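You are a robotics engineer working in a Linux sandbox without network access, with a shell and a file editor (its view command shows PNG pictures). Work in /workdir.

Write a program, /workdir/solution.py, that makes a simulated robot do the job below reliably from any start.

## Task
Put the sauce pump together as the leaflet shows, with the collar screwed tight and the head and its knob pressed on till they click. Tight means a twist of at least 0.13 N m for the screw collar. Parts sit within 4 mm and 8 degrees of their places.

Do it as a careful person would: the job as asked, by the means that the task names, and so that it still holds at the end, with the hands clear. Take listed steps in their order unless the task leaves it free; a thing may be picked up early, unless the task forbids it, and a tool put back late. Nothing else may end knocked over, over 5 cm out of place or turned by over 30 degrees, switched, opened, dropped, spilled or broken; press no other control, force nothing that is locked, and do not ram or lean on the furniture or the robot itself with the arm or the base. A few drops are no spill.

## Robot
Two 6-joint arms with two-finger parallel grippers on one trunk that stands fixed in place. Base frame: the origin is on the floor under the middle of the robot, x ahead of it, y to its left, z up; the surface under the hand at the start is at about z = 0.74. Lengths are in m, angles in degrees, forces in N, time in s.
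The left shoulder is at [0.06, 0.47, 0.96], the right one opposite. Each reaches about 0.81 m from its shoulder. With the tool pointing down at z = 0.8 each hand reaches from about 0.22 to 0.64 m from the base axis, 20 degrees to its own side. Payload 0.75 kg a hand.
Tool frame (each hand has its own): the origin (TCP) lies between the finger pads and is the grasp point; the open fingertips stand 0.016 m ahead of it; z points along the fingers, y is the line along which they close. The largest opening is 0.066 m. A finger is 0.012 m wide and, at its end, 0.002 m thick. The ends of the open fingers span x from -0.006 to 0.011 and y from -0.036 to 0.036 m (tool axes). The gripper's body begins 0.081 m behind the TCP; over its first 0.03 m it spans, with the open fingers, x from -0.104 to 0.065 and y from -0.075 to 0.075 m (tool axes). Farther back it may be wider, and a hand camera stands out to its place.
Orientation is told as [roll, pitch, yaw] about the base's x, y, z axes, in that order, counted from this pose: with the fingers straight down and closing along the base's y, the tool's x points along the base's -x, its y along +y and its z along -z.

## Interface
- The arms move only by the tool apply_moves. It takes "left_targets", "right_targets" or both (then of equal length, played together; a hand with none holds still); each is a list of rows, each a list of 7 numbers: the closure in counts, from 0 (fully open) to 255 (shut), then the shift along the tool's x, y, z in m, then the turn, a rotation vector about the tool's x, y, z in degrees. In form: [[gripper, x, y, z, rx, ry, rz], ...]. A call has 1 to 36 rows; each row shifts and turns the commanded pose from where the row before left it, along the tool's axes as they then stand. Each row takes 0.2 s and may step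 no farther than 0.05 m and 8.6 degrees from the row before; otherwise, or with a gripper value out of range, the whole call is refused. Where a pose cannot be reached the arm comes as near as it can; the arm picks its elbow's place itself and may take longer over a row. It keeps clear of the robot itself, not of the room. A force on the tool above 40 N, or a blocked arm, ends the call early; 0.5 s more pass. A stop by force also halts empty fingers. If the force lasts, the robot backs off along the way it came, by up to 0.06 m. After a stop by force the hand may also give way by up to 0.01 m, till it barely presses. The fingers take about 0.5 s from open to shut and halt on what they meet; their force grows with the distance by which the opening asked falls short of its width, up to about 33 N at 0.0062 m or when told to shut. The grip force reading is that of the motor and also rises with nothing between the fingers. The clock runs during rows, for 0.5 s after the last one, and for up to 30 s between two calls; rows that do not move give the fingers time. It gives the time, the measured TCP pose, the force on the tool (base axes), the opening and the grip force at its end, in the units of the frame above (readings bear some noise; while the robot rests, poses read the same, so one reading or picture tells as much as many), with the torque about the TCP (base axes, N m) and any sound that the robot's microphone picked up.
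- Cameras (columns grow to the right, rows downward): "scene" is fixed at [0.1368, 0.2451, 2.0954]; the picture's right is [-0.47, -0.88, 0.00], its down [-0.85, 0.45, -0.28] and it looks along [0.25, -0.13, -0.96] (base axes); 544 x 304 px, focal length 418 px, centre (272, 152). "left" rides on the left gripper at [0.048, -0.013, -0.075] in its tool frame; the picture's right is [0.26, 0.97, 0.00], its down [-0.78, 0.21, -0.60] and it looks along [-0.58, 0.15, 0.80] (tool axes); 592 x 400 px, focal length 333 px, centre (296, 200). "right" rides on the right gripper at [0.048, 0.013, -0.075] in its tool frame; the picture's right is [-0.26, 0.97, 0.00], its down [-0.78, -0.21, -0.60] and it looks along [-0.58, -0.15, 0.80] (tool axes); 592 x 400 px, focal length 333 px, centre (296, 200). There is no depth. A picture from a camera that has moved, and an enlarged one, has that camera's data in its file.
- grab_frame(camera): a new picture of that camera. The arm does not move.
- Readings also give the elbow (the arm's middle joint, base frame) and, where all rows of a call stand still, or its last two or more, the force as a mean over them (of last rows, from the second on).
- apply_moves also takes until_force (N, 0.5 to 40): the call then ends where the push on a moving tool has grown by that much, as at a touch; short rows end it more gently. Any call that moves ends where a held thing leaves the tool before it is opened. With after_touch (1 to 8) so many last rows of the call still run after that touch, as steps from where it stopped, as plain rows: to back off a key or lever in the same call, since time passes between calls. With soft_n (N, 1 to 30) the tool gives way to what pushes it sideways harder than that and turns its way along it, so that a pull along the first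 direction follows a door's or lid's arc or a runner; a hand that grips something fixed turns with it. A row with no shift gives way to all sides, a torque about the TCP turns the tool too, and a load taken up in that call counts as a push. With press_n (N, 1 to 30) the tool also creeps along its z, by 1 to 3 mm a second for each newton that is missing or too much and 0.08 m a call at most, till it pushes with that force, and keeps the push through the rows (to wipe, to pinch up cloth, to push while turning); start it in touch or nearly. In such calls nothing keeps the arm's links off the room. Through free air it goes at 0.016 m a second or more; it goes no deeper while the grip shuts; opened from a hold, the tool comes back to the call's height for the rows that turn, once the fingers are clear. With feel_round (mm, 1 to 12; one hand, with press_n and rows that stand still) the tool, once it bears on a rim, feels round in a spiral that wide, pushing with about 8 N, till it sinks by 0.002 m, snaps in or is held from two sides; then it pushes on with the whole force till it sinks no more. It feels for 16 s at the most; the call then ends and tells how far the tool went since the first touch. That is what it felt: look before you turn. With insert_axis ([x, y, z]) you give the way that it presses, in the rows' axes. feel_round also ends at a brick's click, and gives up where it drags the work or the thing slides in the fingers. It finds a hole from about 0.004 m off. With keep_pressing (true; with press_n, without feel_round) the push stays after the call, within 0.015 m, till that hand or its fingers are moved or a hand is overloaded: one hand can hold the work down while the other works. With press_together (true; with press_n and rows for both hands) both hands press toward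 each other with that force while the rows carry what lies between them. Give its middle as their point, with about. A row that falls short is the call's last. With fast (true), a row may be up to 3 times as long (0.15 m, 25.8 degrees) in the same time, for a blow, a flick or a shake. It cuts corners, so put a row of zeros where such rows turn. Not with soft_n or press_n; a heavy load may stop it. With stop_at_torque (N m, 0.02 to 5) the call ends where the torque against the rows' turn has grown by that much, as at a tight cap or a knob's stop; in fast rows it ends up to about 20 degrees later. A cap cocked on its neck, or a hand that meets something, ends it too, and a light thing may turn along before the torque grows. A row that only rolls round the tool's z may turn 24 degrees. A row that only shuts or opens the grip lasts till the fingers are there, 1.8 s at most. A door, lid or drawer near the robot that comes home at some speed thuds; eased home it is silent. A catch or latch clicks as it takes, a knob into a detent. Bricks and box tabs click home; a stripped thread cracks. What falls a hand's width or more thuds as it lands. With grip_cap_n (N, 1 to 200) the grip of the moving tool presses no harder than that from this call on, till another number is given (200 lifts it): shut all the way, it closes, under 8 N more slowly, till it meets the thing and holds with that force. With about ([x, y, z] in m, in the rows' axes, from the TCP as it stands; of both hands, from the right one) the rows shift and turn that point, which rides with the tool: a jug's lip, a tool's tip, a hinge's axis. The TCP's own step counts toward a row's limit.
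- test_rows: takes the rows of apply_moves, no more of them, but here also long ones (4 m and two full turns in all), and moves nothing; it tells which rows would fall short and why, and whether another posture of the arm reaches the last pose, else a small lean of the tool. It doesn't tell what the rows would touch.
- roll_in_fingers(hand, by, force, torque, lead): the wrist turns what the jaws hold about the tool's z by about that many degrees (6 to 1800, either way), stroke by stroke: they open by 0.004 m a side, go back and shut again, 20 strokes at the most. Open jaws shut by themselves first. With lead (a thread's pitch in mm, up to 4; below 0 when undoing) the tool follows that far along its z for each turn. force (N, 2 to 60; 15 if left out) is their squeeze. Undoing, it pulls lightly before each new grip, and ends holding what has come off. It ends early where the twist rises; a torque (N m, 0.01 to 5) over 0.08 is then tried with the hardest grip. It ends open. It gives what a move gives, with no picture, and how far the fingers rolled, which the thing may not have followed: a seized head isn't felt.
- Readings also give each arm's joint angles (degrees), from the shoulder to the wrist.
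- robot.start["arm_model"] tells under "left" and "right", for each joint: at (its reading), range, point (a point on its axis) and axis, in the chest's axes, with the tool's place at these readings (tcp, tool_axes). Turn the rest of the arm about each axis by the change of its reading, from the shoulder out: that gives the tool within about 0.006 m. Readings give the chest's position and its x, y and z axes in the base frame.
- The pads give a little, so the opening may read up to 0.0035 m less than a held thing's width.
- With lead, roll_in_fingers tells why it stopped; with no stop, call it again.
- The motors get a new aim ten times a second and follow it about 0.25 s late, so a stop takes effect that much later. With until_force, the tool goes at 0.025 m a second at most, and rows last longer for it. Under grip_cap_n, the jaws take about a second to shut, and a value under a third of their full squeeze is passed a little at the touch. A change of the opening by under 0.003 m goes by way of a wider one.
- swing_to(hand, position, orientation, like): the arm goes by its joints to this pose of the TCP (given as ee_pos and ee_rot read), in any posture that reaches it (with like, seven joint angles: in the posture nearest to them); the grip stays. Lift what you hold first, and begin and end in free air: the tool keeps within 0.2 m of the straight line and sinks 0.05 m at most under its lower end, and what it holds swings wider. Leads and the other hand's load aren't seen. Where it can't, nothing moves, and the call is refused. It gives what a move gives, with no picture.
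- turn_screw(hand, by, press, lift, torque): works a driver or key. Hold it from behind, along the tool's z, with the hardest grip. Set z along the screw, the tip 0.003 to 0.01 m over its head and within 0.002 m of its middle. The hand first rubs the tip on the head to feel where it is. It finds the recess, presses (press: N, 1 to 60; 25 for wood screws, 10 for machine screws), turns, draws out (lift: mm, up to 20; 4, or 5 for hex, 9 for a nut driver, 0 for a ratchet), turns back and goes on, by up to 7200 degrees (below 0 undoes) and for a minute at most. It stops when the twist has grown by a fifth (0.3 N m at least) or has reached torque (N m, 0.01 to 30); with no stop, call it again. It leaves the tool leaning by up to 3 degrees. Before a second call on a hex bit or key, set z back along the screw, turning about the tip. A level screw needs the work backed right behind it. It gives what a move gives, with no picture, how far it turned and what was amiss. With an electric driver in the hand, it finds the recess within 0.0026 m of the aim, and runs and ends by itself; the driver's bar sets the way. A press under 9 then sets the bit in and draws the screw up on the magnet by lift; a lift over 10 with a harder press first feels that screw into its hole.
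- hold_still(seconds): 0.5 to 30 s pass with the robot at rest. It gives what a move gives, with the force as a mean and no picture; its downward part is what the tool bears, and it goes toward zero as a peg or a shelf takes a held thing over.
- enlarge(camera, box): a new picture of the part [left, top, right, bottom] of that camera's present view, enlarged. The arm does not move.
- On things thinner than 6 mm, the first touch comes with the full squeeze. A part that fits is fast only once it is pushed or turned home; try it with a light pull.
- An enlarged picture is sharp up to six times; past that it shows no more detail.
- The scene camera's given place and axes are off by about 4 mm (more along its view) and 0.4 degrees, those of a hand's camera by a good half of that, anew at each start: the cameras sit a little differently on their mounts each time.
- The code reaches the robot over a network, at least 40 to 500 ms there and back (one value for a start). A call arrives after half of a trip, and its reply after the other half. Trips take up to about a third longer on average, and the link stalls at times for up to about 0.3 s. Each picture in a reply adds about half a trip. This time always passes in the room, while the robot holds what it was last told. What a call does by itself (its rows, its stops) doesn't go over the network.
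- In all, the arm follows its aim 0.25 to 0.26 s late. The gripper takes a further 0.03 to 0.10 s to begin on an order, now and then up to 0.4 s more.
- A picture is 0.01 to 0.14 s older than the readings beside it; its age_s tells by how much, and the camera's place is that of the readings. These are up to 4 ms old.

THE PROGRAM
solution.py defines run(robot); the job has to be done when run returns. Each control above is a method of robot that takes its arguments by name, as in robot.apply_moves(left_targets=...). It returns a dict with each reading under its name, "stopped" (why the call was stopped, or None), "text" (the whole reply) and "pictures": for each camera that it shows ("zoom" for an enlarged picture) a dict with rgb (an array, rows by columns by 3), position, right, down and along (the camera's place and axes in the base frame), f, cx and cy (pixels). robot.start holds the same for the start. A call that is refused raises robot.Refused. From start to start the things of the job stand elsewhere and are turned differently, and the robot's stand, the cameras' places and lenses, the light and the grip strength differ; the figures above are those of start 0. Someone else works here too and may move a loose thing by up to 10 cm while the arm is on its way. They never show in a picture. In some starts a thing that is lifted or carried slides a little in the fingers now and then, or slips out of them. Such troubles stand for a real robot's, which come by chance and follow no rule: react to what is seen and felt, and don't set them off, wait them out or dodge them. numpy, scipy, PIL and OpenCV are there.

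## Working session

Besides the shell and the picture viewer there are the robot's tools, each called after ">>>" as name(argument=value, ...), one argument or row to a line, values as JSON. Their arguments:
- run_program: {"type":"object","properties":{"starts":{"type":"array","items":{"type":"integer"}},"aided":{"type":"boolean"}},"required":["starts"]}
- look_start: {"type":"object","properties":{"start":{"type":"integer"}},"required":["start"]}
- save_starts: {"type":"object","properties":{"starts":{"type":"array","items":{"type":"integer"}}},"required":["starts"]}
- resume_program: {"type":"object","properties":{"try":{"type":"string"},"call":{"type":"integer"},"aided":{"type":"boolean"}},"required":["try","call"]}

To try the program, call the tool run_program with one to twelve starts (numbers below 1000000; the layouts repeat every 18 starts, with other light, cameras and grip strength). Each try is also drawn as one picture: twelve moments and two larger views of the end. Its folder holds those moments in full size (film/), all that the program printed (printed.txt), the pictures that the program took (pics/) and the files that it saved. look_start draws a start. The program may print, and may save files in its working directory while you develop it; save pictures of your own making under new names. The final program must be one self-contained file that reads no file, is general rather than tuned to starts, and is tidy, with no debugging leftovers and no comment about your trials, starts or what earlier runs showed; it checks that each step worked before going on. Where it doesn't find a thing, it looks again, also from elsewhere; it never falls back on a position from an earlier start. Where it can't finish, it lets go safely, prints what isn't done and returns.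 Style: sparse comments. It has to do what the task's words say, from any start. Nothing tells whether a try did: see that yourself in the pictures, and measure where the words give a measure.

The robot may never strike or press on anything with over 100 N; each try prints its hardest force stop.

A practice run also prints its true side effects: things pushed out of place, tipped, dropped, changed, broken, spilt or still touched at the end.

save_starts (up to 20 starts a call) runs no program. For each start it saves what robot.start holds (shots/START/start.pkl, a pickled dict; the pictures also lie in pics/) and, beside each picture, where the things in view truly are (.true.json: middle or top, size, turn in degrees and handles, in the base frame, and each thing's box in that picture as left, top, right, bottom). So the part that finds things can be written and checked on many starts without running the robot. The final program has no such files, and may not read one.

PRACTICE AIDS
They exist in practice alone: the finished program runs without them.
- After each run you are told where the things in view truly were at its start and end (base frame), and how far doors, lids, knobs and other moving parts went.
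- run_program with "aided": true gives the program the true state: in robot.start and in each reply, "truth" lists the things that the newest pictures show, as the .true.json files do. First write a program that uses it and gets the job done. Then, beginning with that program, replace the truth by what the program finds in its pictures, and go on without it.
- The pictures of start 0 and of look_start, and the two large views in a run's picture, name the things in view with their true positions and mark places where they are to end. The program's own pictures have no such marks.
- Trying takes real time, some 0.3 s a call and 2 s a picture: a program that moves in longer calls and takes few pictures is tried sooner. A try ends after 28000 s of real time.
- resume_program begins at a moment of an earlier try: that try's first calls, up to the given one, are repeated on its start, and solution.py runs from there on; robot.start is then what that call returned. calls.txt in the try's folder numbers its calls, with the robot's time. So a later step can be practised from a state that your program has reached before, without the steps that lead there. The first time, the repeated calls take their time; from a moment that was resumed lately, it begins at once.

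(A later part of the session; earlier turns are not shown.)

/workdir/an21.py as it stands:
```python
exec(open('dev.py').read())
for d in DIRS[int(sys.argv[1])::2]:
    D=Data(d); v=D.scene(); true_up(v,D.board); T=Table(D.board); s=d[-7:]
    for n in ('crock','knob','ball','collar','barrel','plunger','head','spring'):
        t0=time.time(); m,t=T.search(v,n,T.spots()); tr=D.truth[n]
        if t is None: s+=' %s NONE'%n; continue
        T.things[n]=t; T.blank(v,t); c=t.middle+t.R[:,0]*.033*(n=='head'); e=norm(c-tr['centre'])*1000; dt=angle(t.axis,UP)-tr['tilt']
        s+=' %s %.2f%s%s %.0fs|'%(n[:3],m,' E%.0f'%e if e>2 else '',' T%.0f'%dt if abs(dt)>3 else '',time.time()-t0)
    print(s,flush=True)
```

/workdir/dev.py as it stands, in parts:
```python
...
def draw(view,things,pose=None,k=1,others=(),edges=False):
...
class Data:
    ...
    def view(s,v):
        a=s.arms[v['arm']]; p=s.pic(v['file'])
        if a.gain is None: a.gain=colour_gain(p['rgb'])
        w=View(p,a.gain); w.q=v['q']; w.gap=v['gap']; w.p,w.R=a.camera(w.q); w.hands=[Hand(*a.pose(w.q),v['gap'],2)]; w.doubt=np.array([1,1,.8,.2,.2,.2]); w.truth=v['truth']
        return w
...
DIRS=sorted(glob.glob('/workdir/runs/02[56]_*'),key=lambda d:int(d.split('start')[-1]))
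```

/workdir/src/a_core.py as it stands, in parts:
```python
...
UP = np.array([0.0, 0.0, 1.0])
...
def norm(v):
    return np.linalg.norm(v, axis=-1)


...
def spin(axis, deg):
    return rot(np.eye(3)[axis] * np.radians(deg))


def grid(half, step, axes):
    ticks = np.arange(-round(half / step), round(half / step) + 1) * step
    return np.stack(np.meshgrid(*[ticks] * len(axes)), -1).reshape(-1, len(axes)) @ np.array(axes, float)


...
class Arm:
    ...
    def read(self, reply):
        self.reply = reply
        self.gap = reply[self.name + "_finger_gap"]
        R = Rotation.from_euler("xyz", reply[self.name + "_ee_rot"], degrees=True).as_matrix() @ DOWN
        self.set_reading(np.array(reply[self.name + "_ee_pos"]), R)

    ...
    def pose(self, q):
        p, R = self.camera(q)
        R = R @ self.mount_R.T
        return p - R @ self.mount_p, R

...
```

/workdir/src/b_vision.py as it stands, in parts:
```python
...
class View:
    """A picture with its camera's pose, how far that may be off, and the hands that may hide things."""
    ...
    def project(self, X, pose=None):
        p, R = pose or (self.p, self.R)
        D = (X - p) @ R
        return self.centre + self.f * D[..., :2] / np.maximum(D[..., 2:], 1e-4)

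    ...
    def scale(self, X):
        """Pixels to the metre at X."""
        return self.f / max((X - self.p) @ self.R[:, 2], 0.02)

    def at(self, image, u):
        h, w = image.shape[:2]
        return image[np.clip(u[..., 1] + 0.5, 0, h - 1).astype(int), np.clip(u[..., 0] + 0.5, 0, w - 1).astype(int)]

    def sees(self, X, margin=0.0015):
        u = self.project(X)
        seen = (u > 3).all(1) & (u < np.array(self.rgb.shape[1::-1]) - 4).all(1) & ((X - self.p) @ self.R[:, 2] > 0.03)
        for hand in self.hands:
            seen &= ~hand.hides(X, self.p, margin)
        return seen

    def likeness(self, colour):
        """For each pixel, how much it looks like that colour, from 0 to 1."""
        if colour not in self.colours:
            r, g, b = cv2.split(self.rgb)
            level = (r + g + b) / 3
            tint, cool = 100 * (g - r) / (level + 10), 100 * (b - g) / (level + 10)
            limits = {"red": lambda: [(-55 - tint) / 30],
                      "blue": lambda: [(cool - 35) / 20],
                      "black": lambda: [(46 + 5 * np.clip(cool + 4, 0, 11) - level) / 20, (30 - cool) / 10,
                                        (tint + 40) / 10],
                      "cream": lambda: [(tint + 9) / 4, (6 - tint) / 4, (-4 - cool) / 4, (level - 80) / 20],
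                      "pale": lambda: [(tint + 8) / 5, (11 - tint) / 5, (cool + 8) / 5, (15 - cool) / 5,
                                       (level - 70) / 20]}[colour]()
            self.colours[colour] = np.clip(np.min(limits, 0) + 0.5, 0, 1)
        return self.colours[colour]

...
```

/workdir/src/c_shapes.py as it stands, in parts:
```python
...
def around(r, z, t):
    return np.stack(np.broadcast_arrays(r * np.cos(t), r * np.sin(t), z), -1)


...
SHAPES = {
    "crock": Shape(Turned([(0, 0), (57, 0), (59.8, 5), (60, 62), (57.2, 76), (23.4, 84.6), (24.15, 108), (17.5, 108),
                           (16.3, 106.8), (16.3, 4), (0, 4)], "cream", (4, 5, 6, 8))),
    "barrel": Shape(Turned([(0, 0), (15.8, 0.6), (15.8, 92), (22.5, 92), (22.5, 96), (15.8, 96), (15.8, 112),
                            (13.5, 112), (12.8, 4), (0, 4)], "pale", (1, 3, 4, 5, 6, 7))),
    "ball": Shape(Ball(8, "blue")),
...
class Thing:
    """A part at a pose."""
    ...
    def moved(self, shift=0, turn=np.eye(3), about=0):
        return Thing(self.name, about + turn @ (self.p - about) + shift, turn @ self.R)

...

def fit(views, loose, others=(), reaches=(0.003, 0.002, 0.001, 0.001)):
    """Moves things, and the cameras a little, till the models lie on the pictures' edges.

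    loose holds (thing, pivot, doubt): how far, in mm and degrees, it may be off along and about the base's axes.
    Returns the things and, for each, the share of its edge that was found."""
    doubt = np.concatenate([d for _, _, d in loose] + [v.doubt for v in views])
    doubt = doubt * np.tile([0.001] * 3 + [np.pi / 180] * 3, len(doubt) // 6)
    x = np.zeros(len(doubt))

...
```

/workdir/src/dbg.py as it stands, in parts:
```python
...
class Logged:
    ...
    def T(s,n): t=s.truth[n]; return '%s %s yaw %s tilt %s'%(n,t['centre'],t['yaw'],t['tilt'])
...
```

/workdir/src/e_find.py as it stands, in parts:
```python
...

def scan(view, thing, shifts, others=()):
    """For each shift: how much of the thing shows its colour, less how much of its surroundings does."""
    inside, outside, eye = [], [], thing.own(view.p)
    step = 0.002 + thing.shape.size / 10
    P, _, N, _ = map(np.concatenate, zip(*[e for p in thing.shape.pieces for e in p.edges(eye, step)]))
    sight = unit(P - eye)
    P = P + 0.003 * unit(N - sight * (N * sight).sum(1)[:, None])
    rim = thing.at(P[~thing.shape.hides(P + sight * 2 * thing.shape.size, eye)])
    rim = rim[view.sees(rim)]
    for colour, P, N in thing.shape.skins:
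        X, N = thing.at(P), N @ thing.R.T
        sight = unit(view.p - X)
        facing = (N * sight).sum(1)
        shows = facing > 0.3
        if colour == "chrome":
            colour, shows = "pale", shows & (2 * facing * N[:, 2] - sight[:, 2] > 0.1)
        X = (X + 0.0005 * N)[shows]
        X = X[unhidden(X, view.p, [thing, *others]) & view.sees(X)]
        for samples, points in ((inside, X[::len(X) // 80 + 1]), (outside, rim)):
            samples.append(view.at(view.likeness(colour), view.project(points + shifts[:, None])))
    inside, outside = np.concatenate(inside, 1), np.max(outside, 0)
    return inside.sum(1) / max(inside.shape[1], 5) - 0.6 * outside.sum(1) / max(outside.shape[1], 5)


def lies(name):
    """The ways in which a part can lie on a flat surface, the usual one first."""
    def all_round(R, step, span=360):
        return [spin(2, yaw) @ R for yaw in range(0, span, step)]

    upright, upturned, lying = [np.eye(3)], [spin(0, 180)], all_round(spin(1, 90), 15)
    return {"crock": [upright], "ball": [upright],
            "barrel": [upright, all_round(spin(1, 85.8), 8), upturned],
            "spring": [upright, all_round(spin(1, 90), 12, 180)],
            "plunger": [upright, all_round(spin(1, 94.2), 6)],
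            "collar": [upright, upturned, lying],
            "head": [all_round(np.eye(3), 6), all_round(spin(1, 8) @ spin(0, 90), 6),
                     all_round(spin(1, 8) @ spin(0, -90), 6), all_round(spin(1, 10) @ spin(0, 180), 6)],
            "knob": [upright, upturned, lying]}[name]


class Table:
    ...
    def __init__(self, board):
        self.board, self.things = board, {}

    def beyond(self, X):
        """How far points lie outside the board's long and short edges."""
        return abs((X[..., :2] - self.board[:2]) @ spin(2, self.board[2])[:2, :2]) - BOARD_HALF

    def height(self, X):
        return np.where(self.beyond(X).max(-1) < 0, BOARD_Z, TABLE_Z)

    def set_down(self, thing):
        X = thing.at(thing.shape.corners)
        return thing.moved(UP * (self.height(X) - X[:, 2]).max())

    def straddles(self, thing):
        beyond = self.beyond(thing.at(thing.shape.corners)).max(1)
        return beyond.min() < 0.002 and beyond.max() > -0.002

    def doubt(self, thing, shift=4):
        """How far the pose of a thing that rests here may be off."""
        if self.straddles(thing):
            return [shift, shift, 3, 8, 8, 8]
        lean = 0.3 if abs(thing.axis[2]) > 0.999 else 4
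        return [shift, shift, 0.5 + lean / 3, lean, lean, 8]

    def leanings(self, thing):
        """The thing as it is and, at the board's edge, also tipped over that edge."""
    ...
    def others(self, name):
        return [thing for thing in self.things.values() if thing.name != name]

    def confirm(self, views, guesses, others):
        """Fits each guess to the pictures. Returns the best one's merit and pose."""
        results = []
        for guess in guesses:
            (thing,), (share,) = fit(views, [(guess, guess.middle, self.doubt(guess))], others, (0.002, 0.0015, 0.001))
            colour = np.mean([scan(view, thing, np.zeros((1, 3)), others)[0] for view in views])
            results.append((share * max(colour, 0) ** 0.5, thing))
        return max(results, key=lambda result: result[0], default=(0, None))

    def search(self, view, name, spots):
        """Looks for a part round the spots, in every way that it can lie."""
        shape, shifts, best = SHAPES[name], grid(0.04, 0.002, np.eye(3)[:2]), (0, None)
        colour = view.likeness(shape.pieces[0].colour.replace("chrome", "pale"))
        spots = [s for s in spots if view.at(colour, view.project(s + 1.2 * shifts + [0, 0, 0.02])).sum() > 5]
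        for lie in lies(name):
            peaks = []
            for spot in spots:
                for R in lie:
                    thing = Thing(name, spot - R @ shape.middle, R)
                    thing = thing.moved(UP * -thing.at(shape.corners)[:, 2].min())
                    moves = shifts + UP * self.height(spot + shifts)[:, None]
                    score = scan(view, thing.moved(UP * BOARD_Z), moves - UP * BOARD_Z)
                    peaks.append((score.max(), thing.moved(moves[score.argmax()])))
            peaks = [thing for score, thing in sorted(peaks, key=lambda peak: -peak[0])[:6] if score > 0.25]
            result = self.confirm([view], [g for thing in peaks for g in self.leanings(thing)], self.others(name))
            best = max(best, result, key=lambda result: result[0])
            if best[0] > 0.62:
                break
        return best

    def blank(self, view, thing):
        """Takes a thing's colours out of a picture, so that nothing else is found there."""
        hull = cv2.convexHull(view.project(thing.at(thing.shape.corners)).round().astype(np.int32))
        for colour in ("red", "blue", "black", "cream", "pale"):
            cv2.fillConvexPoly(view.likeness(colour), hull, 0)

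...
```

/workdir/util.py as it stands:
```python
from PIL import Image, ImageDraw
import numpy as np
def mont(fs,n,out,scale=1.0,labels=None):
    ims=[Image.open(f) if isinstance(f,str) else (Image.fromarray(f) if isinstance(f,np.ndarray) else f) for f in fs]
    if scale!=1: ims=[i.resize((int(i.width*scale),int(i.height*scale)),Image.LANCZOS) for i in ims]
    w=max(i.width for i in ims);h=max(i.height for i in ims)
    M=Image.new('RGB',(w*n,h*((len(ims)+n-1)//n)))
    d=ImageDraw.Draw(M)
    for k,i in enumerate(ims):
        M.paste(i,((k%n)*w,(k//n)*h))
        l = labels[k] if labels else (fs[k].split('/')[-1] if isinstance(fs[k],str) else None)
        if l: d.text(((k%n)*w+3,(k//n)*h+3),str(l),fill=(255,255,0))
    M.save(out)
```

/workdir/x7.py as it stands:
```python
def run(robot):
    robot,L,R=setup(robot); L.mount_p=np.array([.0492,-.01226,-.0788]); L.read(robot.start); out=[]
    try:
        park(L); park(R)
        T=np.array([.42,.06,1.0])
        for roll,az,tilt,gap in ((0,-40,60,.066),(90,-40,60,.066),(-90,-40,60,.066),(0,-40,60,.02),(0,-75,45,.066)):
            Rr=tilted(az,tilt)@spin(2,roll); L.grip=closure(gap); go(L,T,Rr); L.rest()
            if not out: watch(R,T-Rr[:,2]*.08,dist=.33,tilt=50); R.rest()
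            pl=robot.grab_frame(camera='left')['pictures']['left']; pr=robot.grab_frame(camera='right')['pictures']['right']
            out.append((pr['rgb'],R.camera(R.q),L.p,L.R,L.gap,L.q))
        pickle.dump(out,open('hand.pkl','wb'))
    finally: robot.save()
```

```bash
cd /workdir && python3 - <<'E'
s=open('src/e_find.py').read()
a=s.index("    def straddles"); b=s.index("    def doubt")
s=s[:a]+'''    def straddles(self, thing):
        """Whether it may be tipped over the board's edge."""
        cloud = thing.at(thing.shape.cloud)
        return self.beyond(cloud).max(1).min() < 0.002 and self.beyond(cloud.mean(0)).max() > -0.005

'''+s[b:]
a=s.index("    def search("); b=s.index("    def blank")
s=s[:a]+'''    def best_shift(self, view, thing, half, step):
        shifts = grid(half, step, np.eye(3)[:2])
        shifts[:, 2] = self.height(thing.middle + shifts) - thing.at(thing.shape.corners)[:, 2].min()
        score = scan(view, thing, shifts)
        return score.max(), thing.moved(shifts[score.argmax()])

    def search(self, view, name, spots):
        """Looks for a part round the spots, in every way that it can lie. Returns the best find's merit and pose."""
        shape, best = SHAPES[name], (0, None)
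        colour = view.likeness(shape.pieces[0].colour.replace("chrome", "pale"))
        cell = grid(0.048, 0.002, np.eye(3)[:2]) + UP * 0.02
        spots = [spot for spot in spots if (view.at(colour, view.project(spot + cell)) > 0.7).sum() > 8]
        for lie in lies(name):
            peaks = [self.best_shift(view, self.set_down(Thing(name, spot - R @ shape.middle, R)), 0.04, 0.004)
                     for spot in spots for R in lie]
            guesses = []
            for _, thing in [peak for peak in sorted(peaks, key=first, reverse=True)[:6] if peak[0] > 0.15]:
                turned = [thing.moved(0, spin(2, yaw), thing.middle) for yaw in (0, -3, 3, -6, 6)[:len(lie)]]
                guesses += self.leanings(max((self.best_shift(view, t, 0.005, 0.001) for t in turned), key=first)[1])
            best = max(best, self.confirm([view], guesses, self.others(name)), key=first)
            if best[0] > 0.62:
                break
        return best

'''+s[b:]
s=s.replace("key=lambda result: result[0]","key=first")
s=s.replace('''    def all_round(R, step, span=360):
        return [spin(2, yaw) @ R for yaw in range(0, span, step)]
''','''    def all_round(R, span=360):
        return [spin(2, yaw) @ R for yaw in range(0, span, 12)]
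''')
s=s.replace("all_round(spin(1, 90), 15)","all_round(spin(1, 90))").replace("85.8), 8)","85.8))").replace("12, 180)","180)").replace(", 6)",")").replace("(0, -3, 3, -6)","(0, -3, 3, -6, 6)")
s=s.replace("def scan(","def first(pair):\n    return pair[0]\n\n\ndef scan(")
open('src/e_find.py','w').write(s)
s=open('an21.py').read()
s=s.replace("    print(s,flush=True)","""        if m<.7: ims.append(crop(v,t,.13)); lab.append('%s %s %.2f'%(d[-7:],n,m))
    s+='\\n     false:'
    if len(sys.argv)>2:
      for n in ('knob','ball','collar','barrel','plunger','head','spring'):
        m,t=T.search(v,n,T.spots()); s+=' %s %.2f'%(n[:3],m)
        if m>.35: ims.append(crop(v,t,.13)); lab.append('FALSE %s %s %.2f'%(d[-7:],n,m))
    print(s,flush=True)
pickle.dump((ims,lab),open('/tmp/ims%s.pkl'%sys.argv[1],'wb'))""").replace("for d in DIRS[","ims=[];lab=[]\nfor d in DIRS[")
open('an21.py','w').write(s)
E
cat >> dev.py <<'E'
def crop(v,t,size,px=250,others=()):
    c=v.project(t.middle); h=size*v.scale(t.middle)/2; k=px/2/h
    w=View.__new__(View); w.__dict__=dict(v.__dict__); w.rgb=cv2.warpAffine(v.rgb,np.array([[k,0,px/2-k*c[0]],[0,k,px/2-k*c[1]]]),(px,px),flags=cv2.INTER_CUBIC); w.f=v.f*k; w.centre=px/2+k*(v.centre-c)
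    return draw(w,[t,*others])
def both(n=7):
    a,b=[pickle.load(open('/tmp/ims%d.pkl'%k,'rb')) for k in (0,1)]; mont((a[0]+b[0])[:35],n,'pics/m1.png',labels=a[1]+b[1])
E
export OMP_NUM_THREADS=1 OPENBLAS_NUM_THREADS=1; (python3 an21.py 0 f > /tmp/o1 &  python3 an21.py 1 f > /tmp/o2; wait); cat /tmp/o1 /tmp/o2; python3 -c "exec(open('dev.py').read());both()"
```

```text
_start0 cro 0.88 2s| kno 0.85 0s| bal 0.84 0s| col 0.84 0s| bar 0.85 1s| plu 0.84 0s| hea 0.85 12s| spr 0.74 1s|
     false: kno 0.41 bal 0.00 col 0.11 bar 0.23 plu 0.14 hea 0.31 spr 0.42
_start2 cro 0.85 1s| kno 0.75 0s| bal 0.74 0s| col 0.81 1s| bar 0.81 10s| plu 0.84 0s| hea 0.85 9s| spr 0.71 1s|
     false: kno 0.32 bal 0.00 col 0.00 bar 0.22 plu 0.18 hea 0.27 spr 0.34
_start4 cro 0.86 2s| kno 0.81 0s| bal 0.70 0s| col 0.84 1s| bar 0.83 1s| plu 0.86 1s| hea 0.83 11s| spr 0.83 0s|
     false: kno 0.34 bal 0.00 col 0.22 bar 0.25 plu 0.18 hea 0.34 spr 0.35
_start6 cro 0.90 1s| kno 0.80 0s| bal 0.87 0s| col 0.75 1s| bar 0.84 1s| plu 0.81 0s| hea 0.88 E10 10s| spr 0.74 0s|
     false: kno 0.28 bal 0.00 col 0.00 bar 0.25 plu 0.00 hea 0.29 spr 0.36
_start8 cro 0.89 1s| kno 0.80 0s| bal 0.77 0s| col 0.67 E2 1s| bar 0.83 1s| plu 0.81 0s| hea 0.78 8s| spr 0.73 1s|
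     false: kno 0.29 bal 0.00 col 0.00 bar 0.20 plu 0.13 hea 0.26 spr 0.43
start10 cro 0.84 1s| kno 0.74 0s| bal 0.61 0s| col 0.37 E3 6s| bar 0.74 13s| plu 0.87 1s| hea 0.86 11s| spr 0.68 E490 T95 3s|
     false: kno 0.20 bal 0.00 col 0.00 bar 0.22 plu 0.23 hea 0.46 spr 0.59
start12 cro 0.79 1s| kno 0.77 0s| bal 0.85 0s| col 0.70 1s| bar 0.68 1s| plu 0.84 0s| hea 0.85 8s| spr 0.61 3s|
     false: kno 0.21 bal 0.00 col 0.00 bar 0.29 plu 0.13 hea 0.30 spr 0.39
start15 cro 0.89 1s| kno 0.83 0s| bal 0.87 0s| col 0.75 0s| bar 0.89 1s| plu 0.77 0s| hea 0.68 E2 6s| spr 0.80 0s|
     false: kno 0.35 bal 0.00 col 0.00 bar 0.35 plu 0.00 hea 0.34 spr 0.49
_start1 cro 0.89 2s| kno 0.76 0s| bal 0.80 0s| col 0.79 1s| bar 0.87 1s| plu 0.80 0s| hea 0.76 13s| spr 0.60 E2 4s|
     false: kno 0.26 bal 0.00 col 0.00 bar 0.24 plu 0.18 hea 0.28 spr 0.44
_start3 cro 0.89 1s| kno 0.80 0s| bal 0.77 0s| col 0.35 E5 T180 5s| bar 0.76 0s| plu 0.82 0s| hea 0.75 8s| spr 0.63 0s|
     false: kno 0.31 bal 0.00 col 0.00 bar 0.29 plu 0.19 hea 0.35 spr 0.51
_start5 cro 0.88 1s| kno 0.77 0s| bal 0.85 E2 0s| col 0.82 E2 1s| bar 0.81 1s| plu 0.75 1s| hea 0.65 10s| spr 0.66 1s|
     false: kno 0.35 bal 0.00 col 0.00 bar 0.23 plu 0.13 hea 0.29 spr 0.45
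_start7 cro 0.88 1s| kno 0.81 E3 T-21 0s| bal 0.85 0s| col 0.78 0s| bar 0.87 1s| plu 0.75 0s| hea 0.88 8s| spr 0.81 0s|
     false: kno 0.40 bal 0.00 col 0.00 bar 0.25 plu 0.18 hea 0.29 spr 0.48
_start9 cro 0.79 1s| kno 0.76 0s| bal 0.68 0s| col 0.71 1s| bar 0.76 13s| plu 0.89 1s| hea 0.81 12s| spr 0.65 E3 1s|
     false: kno 0.24 bal 0.00 col 0.14 bar 0.42 plu 0.40 hea 0.43 spr 0.40
start11 cro 0.88 1s| kno 0.83 0s| bal 0.75 0s| col 0.79 1s| bar 0.87 1s| plu 0.89 0s| hea 0.90 10s| spr 0.75 0s|
     false: kno 0.33 bal 0.00 col 0.00 bar 0.28 plu 0.00 hea 0.29 spr 0.42
start13 cro 0.86 1s| kno 0.80 0s| bal 0.85 0s| col 0.83 0s| bar 0.83 1s| plu 0.81 0s| hea 0.74 11s| spr 0.68 1s|
     false: kno 0.38 bal 0.00 col 0.00 bar 0.23 plu 0.00 hea 0.28 spr 0.38
```

View /workdir/pics/m1.png

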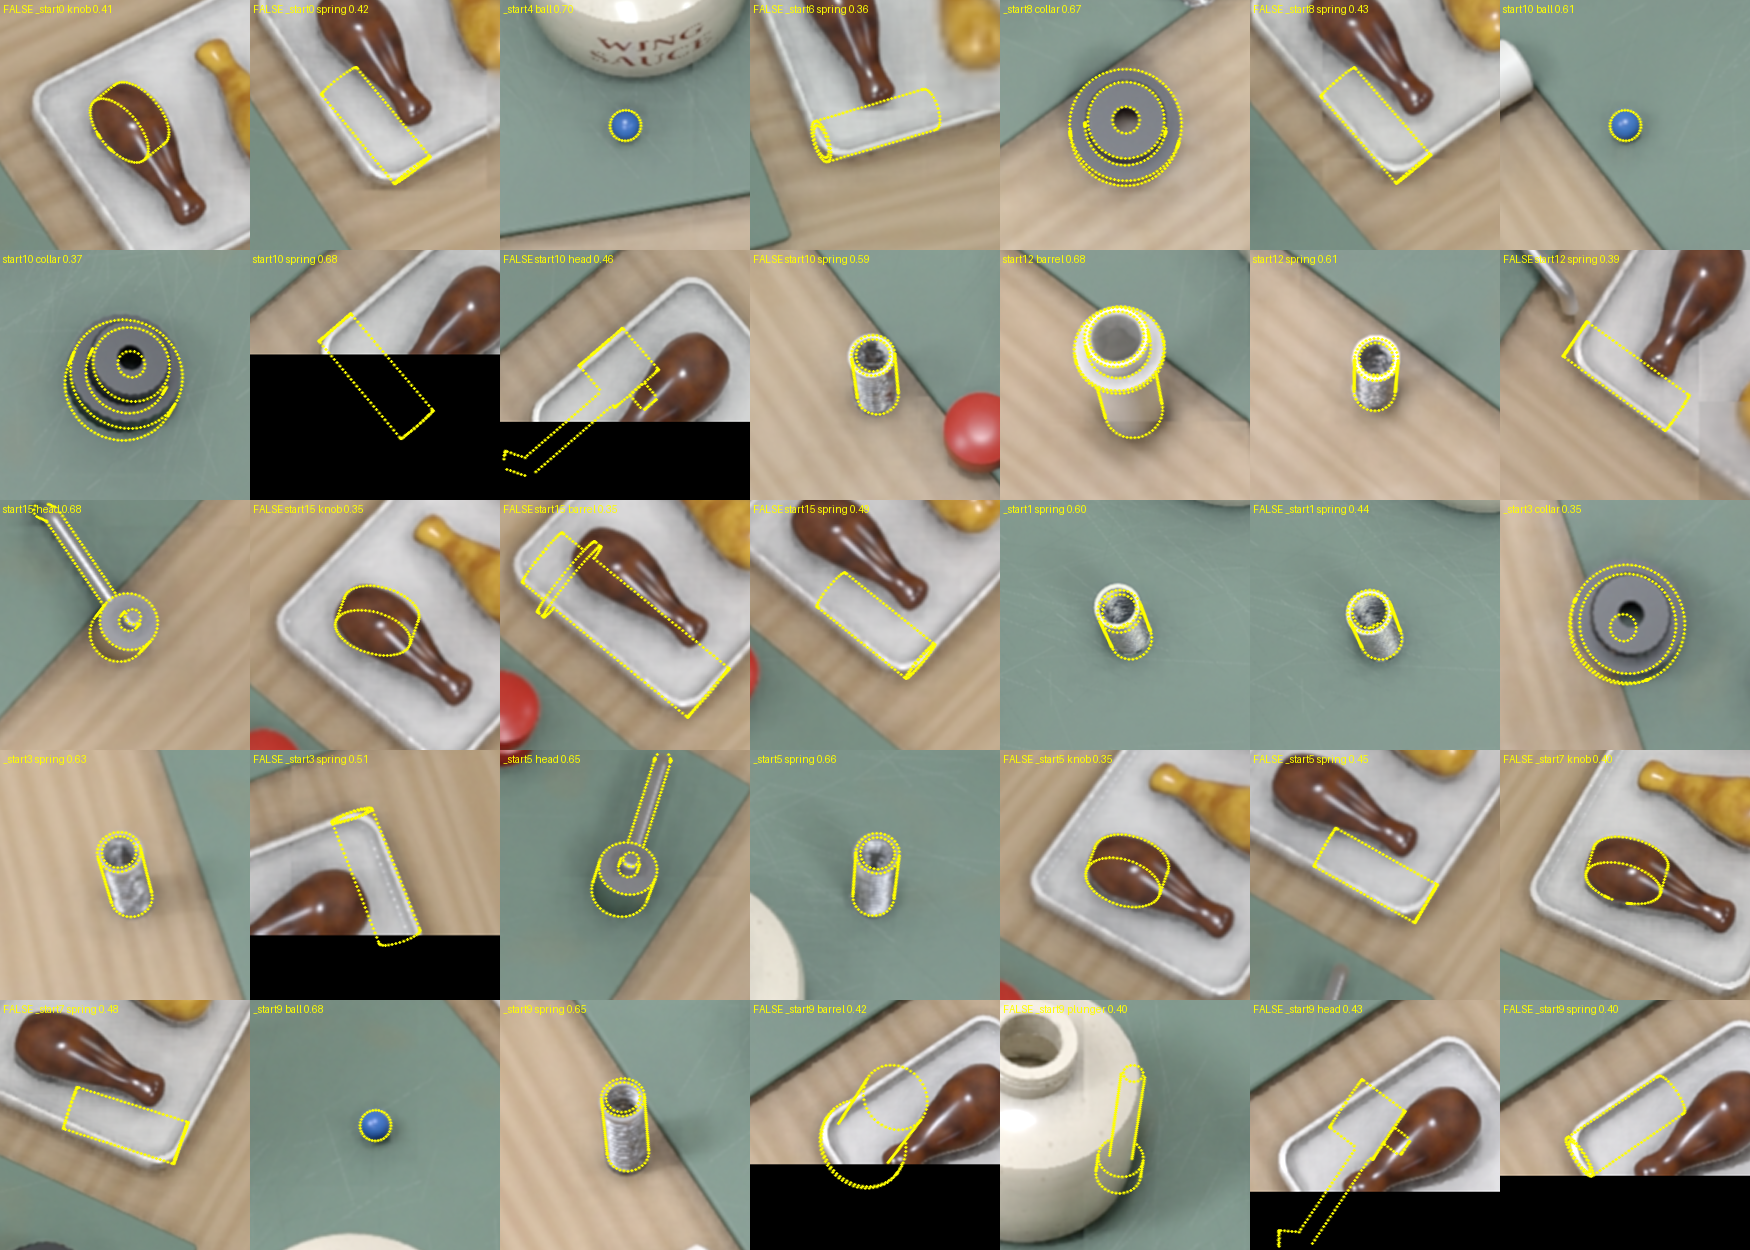

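```bash
cd /workdir && python3 - <<'E'
s=open('src/b_vision.py').read()
s=s.replace("(46 + 5 * np.clip(cool + 4, 0, 11) - level) / 20","(46 + 9 * np.clip(cool + 2, 0, 10) - level) / 20")
open('src/b_vision.py','w').write(s)
s=open('src/e_find.py').read()
a=s.index("    def confirm("); b=s.index("    def best_shift")
s=s[:a]+'''    def confirm(self, views, guesses, doubt=None):
        """Fits each guess to the pictures, and the best once more from all round. Returns its merit and pose."""
        def tried(guess):
            others = self.others(guess.name)
            (thing,), (share,) = fit(views, [(guess, guess.middle, doubt or self.doubt(guess))], others)
            colour = np.mean([scan(view, thing, np.zeros((1, 3)), others)[0] for view in views])
            whole = max(view.sees(thing.at(thing.shape.cloud)).mean() for view in views)
            return share * max(colour, 0) ** 0.5 * min(1, whole + 0.4), thing

        best = max(map(tried, guesses), key=first, default=(0, None))
        if best[0] > 0.2:
            best = max([best] + [tried(best[1].moved(around(0.002, 0, k * np.pi / 3))) for k in range(6)], key=first)
        return best

'''+s[b:]
s=s.replace('''            best = max(best, self.confirm([view], guesses, self.others(name)), key=first)
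''','''            merit, thing = self.confirm([view], guesses)
            best = max(best, (merit * (1 if best[1] is None else 0.9), thing), key=first)
''')
s=s.replace('''        return score.max(), thing.moved(shifts[score.argmax()])
''','''        score *= np.where(self.beyond(thing.middle + shifts)[:, 1] > 0.015, 0.6, 1)
        for name, spot in self.mistaken:
            score[norm(thing.middle + shifts - spot) < 0.02] *= 0.3 if name == thing.name else 1
        return score.max(), thing.moved(shifts[score.argmax()])
''')
s=s.replace("self.board, self.things = board, {}","self.board, self.things, self.mistaken = board, {}, []")
open('src/e_find.py','w').write(s)
s=open('src/c_shapes.py').read()
s=s.replace("reaches=(0.003, 0.002, 0.001, 0.001)","reaches=(0.002, 0.0015, 0.001)")
open('src/c_shapes.py','w').write(s)
E
export OMP_NUM_THREADS=1 OPENBLAS_NUM_THREADS=1; (python3 an21.py 0 > /tmp/o1 &  python3 an21.py 1 > /tmp/o2; wait); cat /tmp/o1 /tmp/o2 | grep -v false
python3 - <<'E'
exec(open('/workdir/dev.py').read())
for f in glob.glob('/workdir/runs/02[56]*/views.pkl'):
    for v in pickle.load(open(f,'rb')):
        if 'leaflet' in v.get('truth',{}): L=v['truth']['leaflet']; print(f[-22:-10],L['centre'],L['size'],L['yaw']); break
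s=pickle.load(open('/workdir/shots/0/start.pkl','rb')); print([j['range'] for j in s['arm_model']['left']['joints']] if 'joints' in s['arm_model']['left'] else s['arm_model']['left'].keys())
E
grep -h "pick" x1.py x2.py x3*.py x4.py x5.py x6.py x7.py | cut -c1-220 | head -20
```

```text
_start0 cro 0.88 2s| kno 0.85 E2 0s| bal 0.84 0s| col 0.84 1s| bar 0.85 1s| plu 0.84 0s| hea 0.85 10s| spr 0.74 1s|
_start2 cro 0.85 2s| kno 0.76 0s| bal 0.75 0s| col 0.82 1s| bar 0.74 14s| plu 0.85 1s| hea 0.85 12s| spr 0.71 1s|
_start4 cro 0.86 2s| kno 0.82 0s| bal 0.70 0s| col 0.84 1s| bar 0.84 1s| plu 0.87 1s| hea 0.84 14s| spr 0.83 1s|
_start6 cro 0.90 2s| kno 0.80 0s| bal 0.88 0s| col 0.75 1s| bar 0.85 1s| plu 0.82 1s| hea 0.88 E10 12s| spr 0.75 1s|
_start8 cro 0.89 2s| kno 0.80 0s| bal 0.86 0s| col 0.87 E2 1s| bar 0.83 1s| plu 0.82 1s| hea 0.78 11s| spr 0.73 1s|
start10 cro 0.84 1s| kno 0.76 E3 T5 0s| bal 0.61 0s| col 0.79 1s| bar 0.67 15s| plu 0.88 1s| hea 0.86 9s| spr 0.65 1s|
start12 cro 0.80 2s| kno 0.77 0s| bal 0.85 0s| col 0.72 1s| bar 0.69 1s| plu 0.86 1s| hea 0.85 9s| spr 0.61 4s|
start15 cro 0.89 2s| kno 0.84 0s| bal 0.87 0s| col 0.76 1s| bar 0.89 2s| plu 0.77 1s| hea 0.71 13s| spr 0.81 1s|
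_start1 cro 0.89 2s| kno 0.76 0s| bal 0.83 0s| col 0.79 1s| bar 0.87 1s| plu 0.81 0s| hea 0.76 9s| spr 0.70 1s|
_start3 cro 0.89 2s| kno 0.82 0s| bal 0.79 0s| col 0.75 1s| bar 0.77 1s| plu 0.84 0s| hea 0.75 9s| spr 0.73 1s|
_start5 cro 0.88 2s| kno 0.78 0s| bal 0.87 E4 0s| col 0.83 E6 1s| bar 0.81 1s| plu 0.76 1s| hea 0.65 11s| spr 0.71 1s|
_start7 cro 0.88 2s| kno 0.82 E4 T-21 1s| bal 0.87 0s| col 0.78 1s| bar 0.88 1s| plu 0.75 1s| hea 0.88 11s| spr 0.81 1s|
_start9 cro 0.79 2s| kno 0.76 1s| bal 0.69 0s| col 0.71 1s| bar 0.70 12s| plu 0.89 1s| hea 0.81 10s| spr 0.67 1s|
start11 cro 0.88 1s| kno 0.84 0s| bal 0.75 0s| col 0.79 1s| bar 0.88 1s| plu 0.90 1s| hea 0.90 13s| spr 0.75 1s|
start13 cro 0.86 2s| kno 0.81 0s| bal 0.85 0s| col 0.83 1s| bar 0.83 2s| plu 0.83 0s| hea 0.75 11s| spr 0.71 1s|
/026_start15 [0.819, 0.013, 0.873] [0.42, 0.193, 0.265] -90.0
s/025_start9 [0.664, -0.68, 0.873] [0.42, 0.193, 0.265] -90.0
s/025_start2 [0.817, 0.003, 0.873] [0.42, 0.193, 0.265] -90.0
s/026_start3 [0.865, 0.01, 0.873] [0.42, 0.193, 0.265] -90.0
s/026_start6 [0.814, 0.024, 0.873] [0.42, 0.193, 0.265] -90.0
s/026_start1 [0.815, 0.241, 0.873] [0.42, 0.193, 0.265] -88.0
/026_start12 [0.815, 0.157, 0.873] [0.42, 0.193, 0.265] -89.0
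s/026_start8 [0.815, 0.01, 0.873] [0.42, 0.193, 0.265] -90.0
/026_start13 [0.813, 0.027, 0.873] [0.42, 0.193, 0.265] -89.0
/026_start10 [0.865, 0.01, 0.873] [0.42, 0.193, 0.265] -90.0
s/026_start4 [0.808, 0.12, 0.873] [0.42, 0.193, 0.265] -90.0
s/026_start7 [0.812, 0.156, 0.873] [0.42, 0.193, 0.265] -89.0
s/026_start5 [0.815, 0.01, 0.873] [0.42, 0.193, 0.265] -90.0
s/025_start0 [0.818, -0.001, 0.873] [0.42, 0.193, 0.265] -91.0
/026_start11 [0.812, 0.026, 0.873] [0.42, 0.193, 0.265] -90.0
dict_keys(['at', 'range', 'point', 'axis', 'slides', 'tcp', 'tool_axes'])
        off=pick(R,'barrel',np.array([.628,-.06,.858]),.032,.008,top=1.02)
        off=pick(L,'ball',np.array([.549,.345,.758]),.016,.0095,tilt=5)
        off=pick(L,'spring',np.array([.343,.125,.79]),.022,.004,daz=-35)
        off=pick(L,'plunger',np.array([.535,.25,.835]),.016,.004,daz=-35)
        off=pick2(L,'collar',-.002,.058,.004,daz=-25,top=1.03)
        off=pick2(R,'head',0,.03,.004,tilt=35,az=98,top=1.0,fn=fn)
        off=pick2(L,'knob',.002,.04,.0105,tilt=35,az=-5,top=1.0)
        pickle.dump(out,open('hand.pkl','wb'))
```

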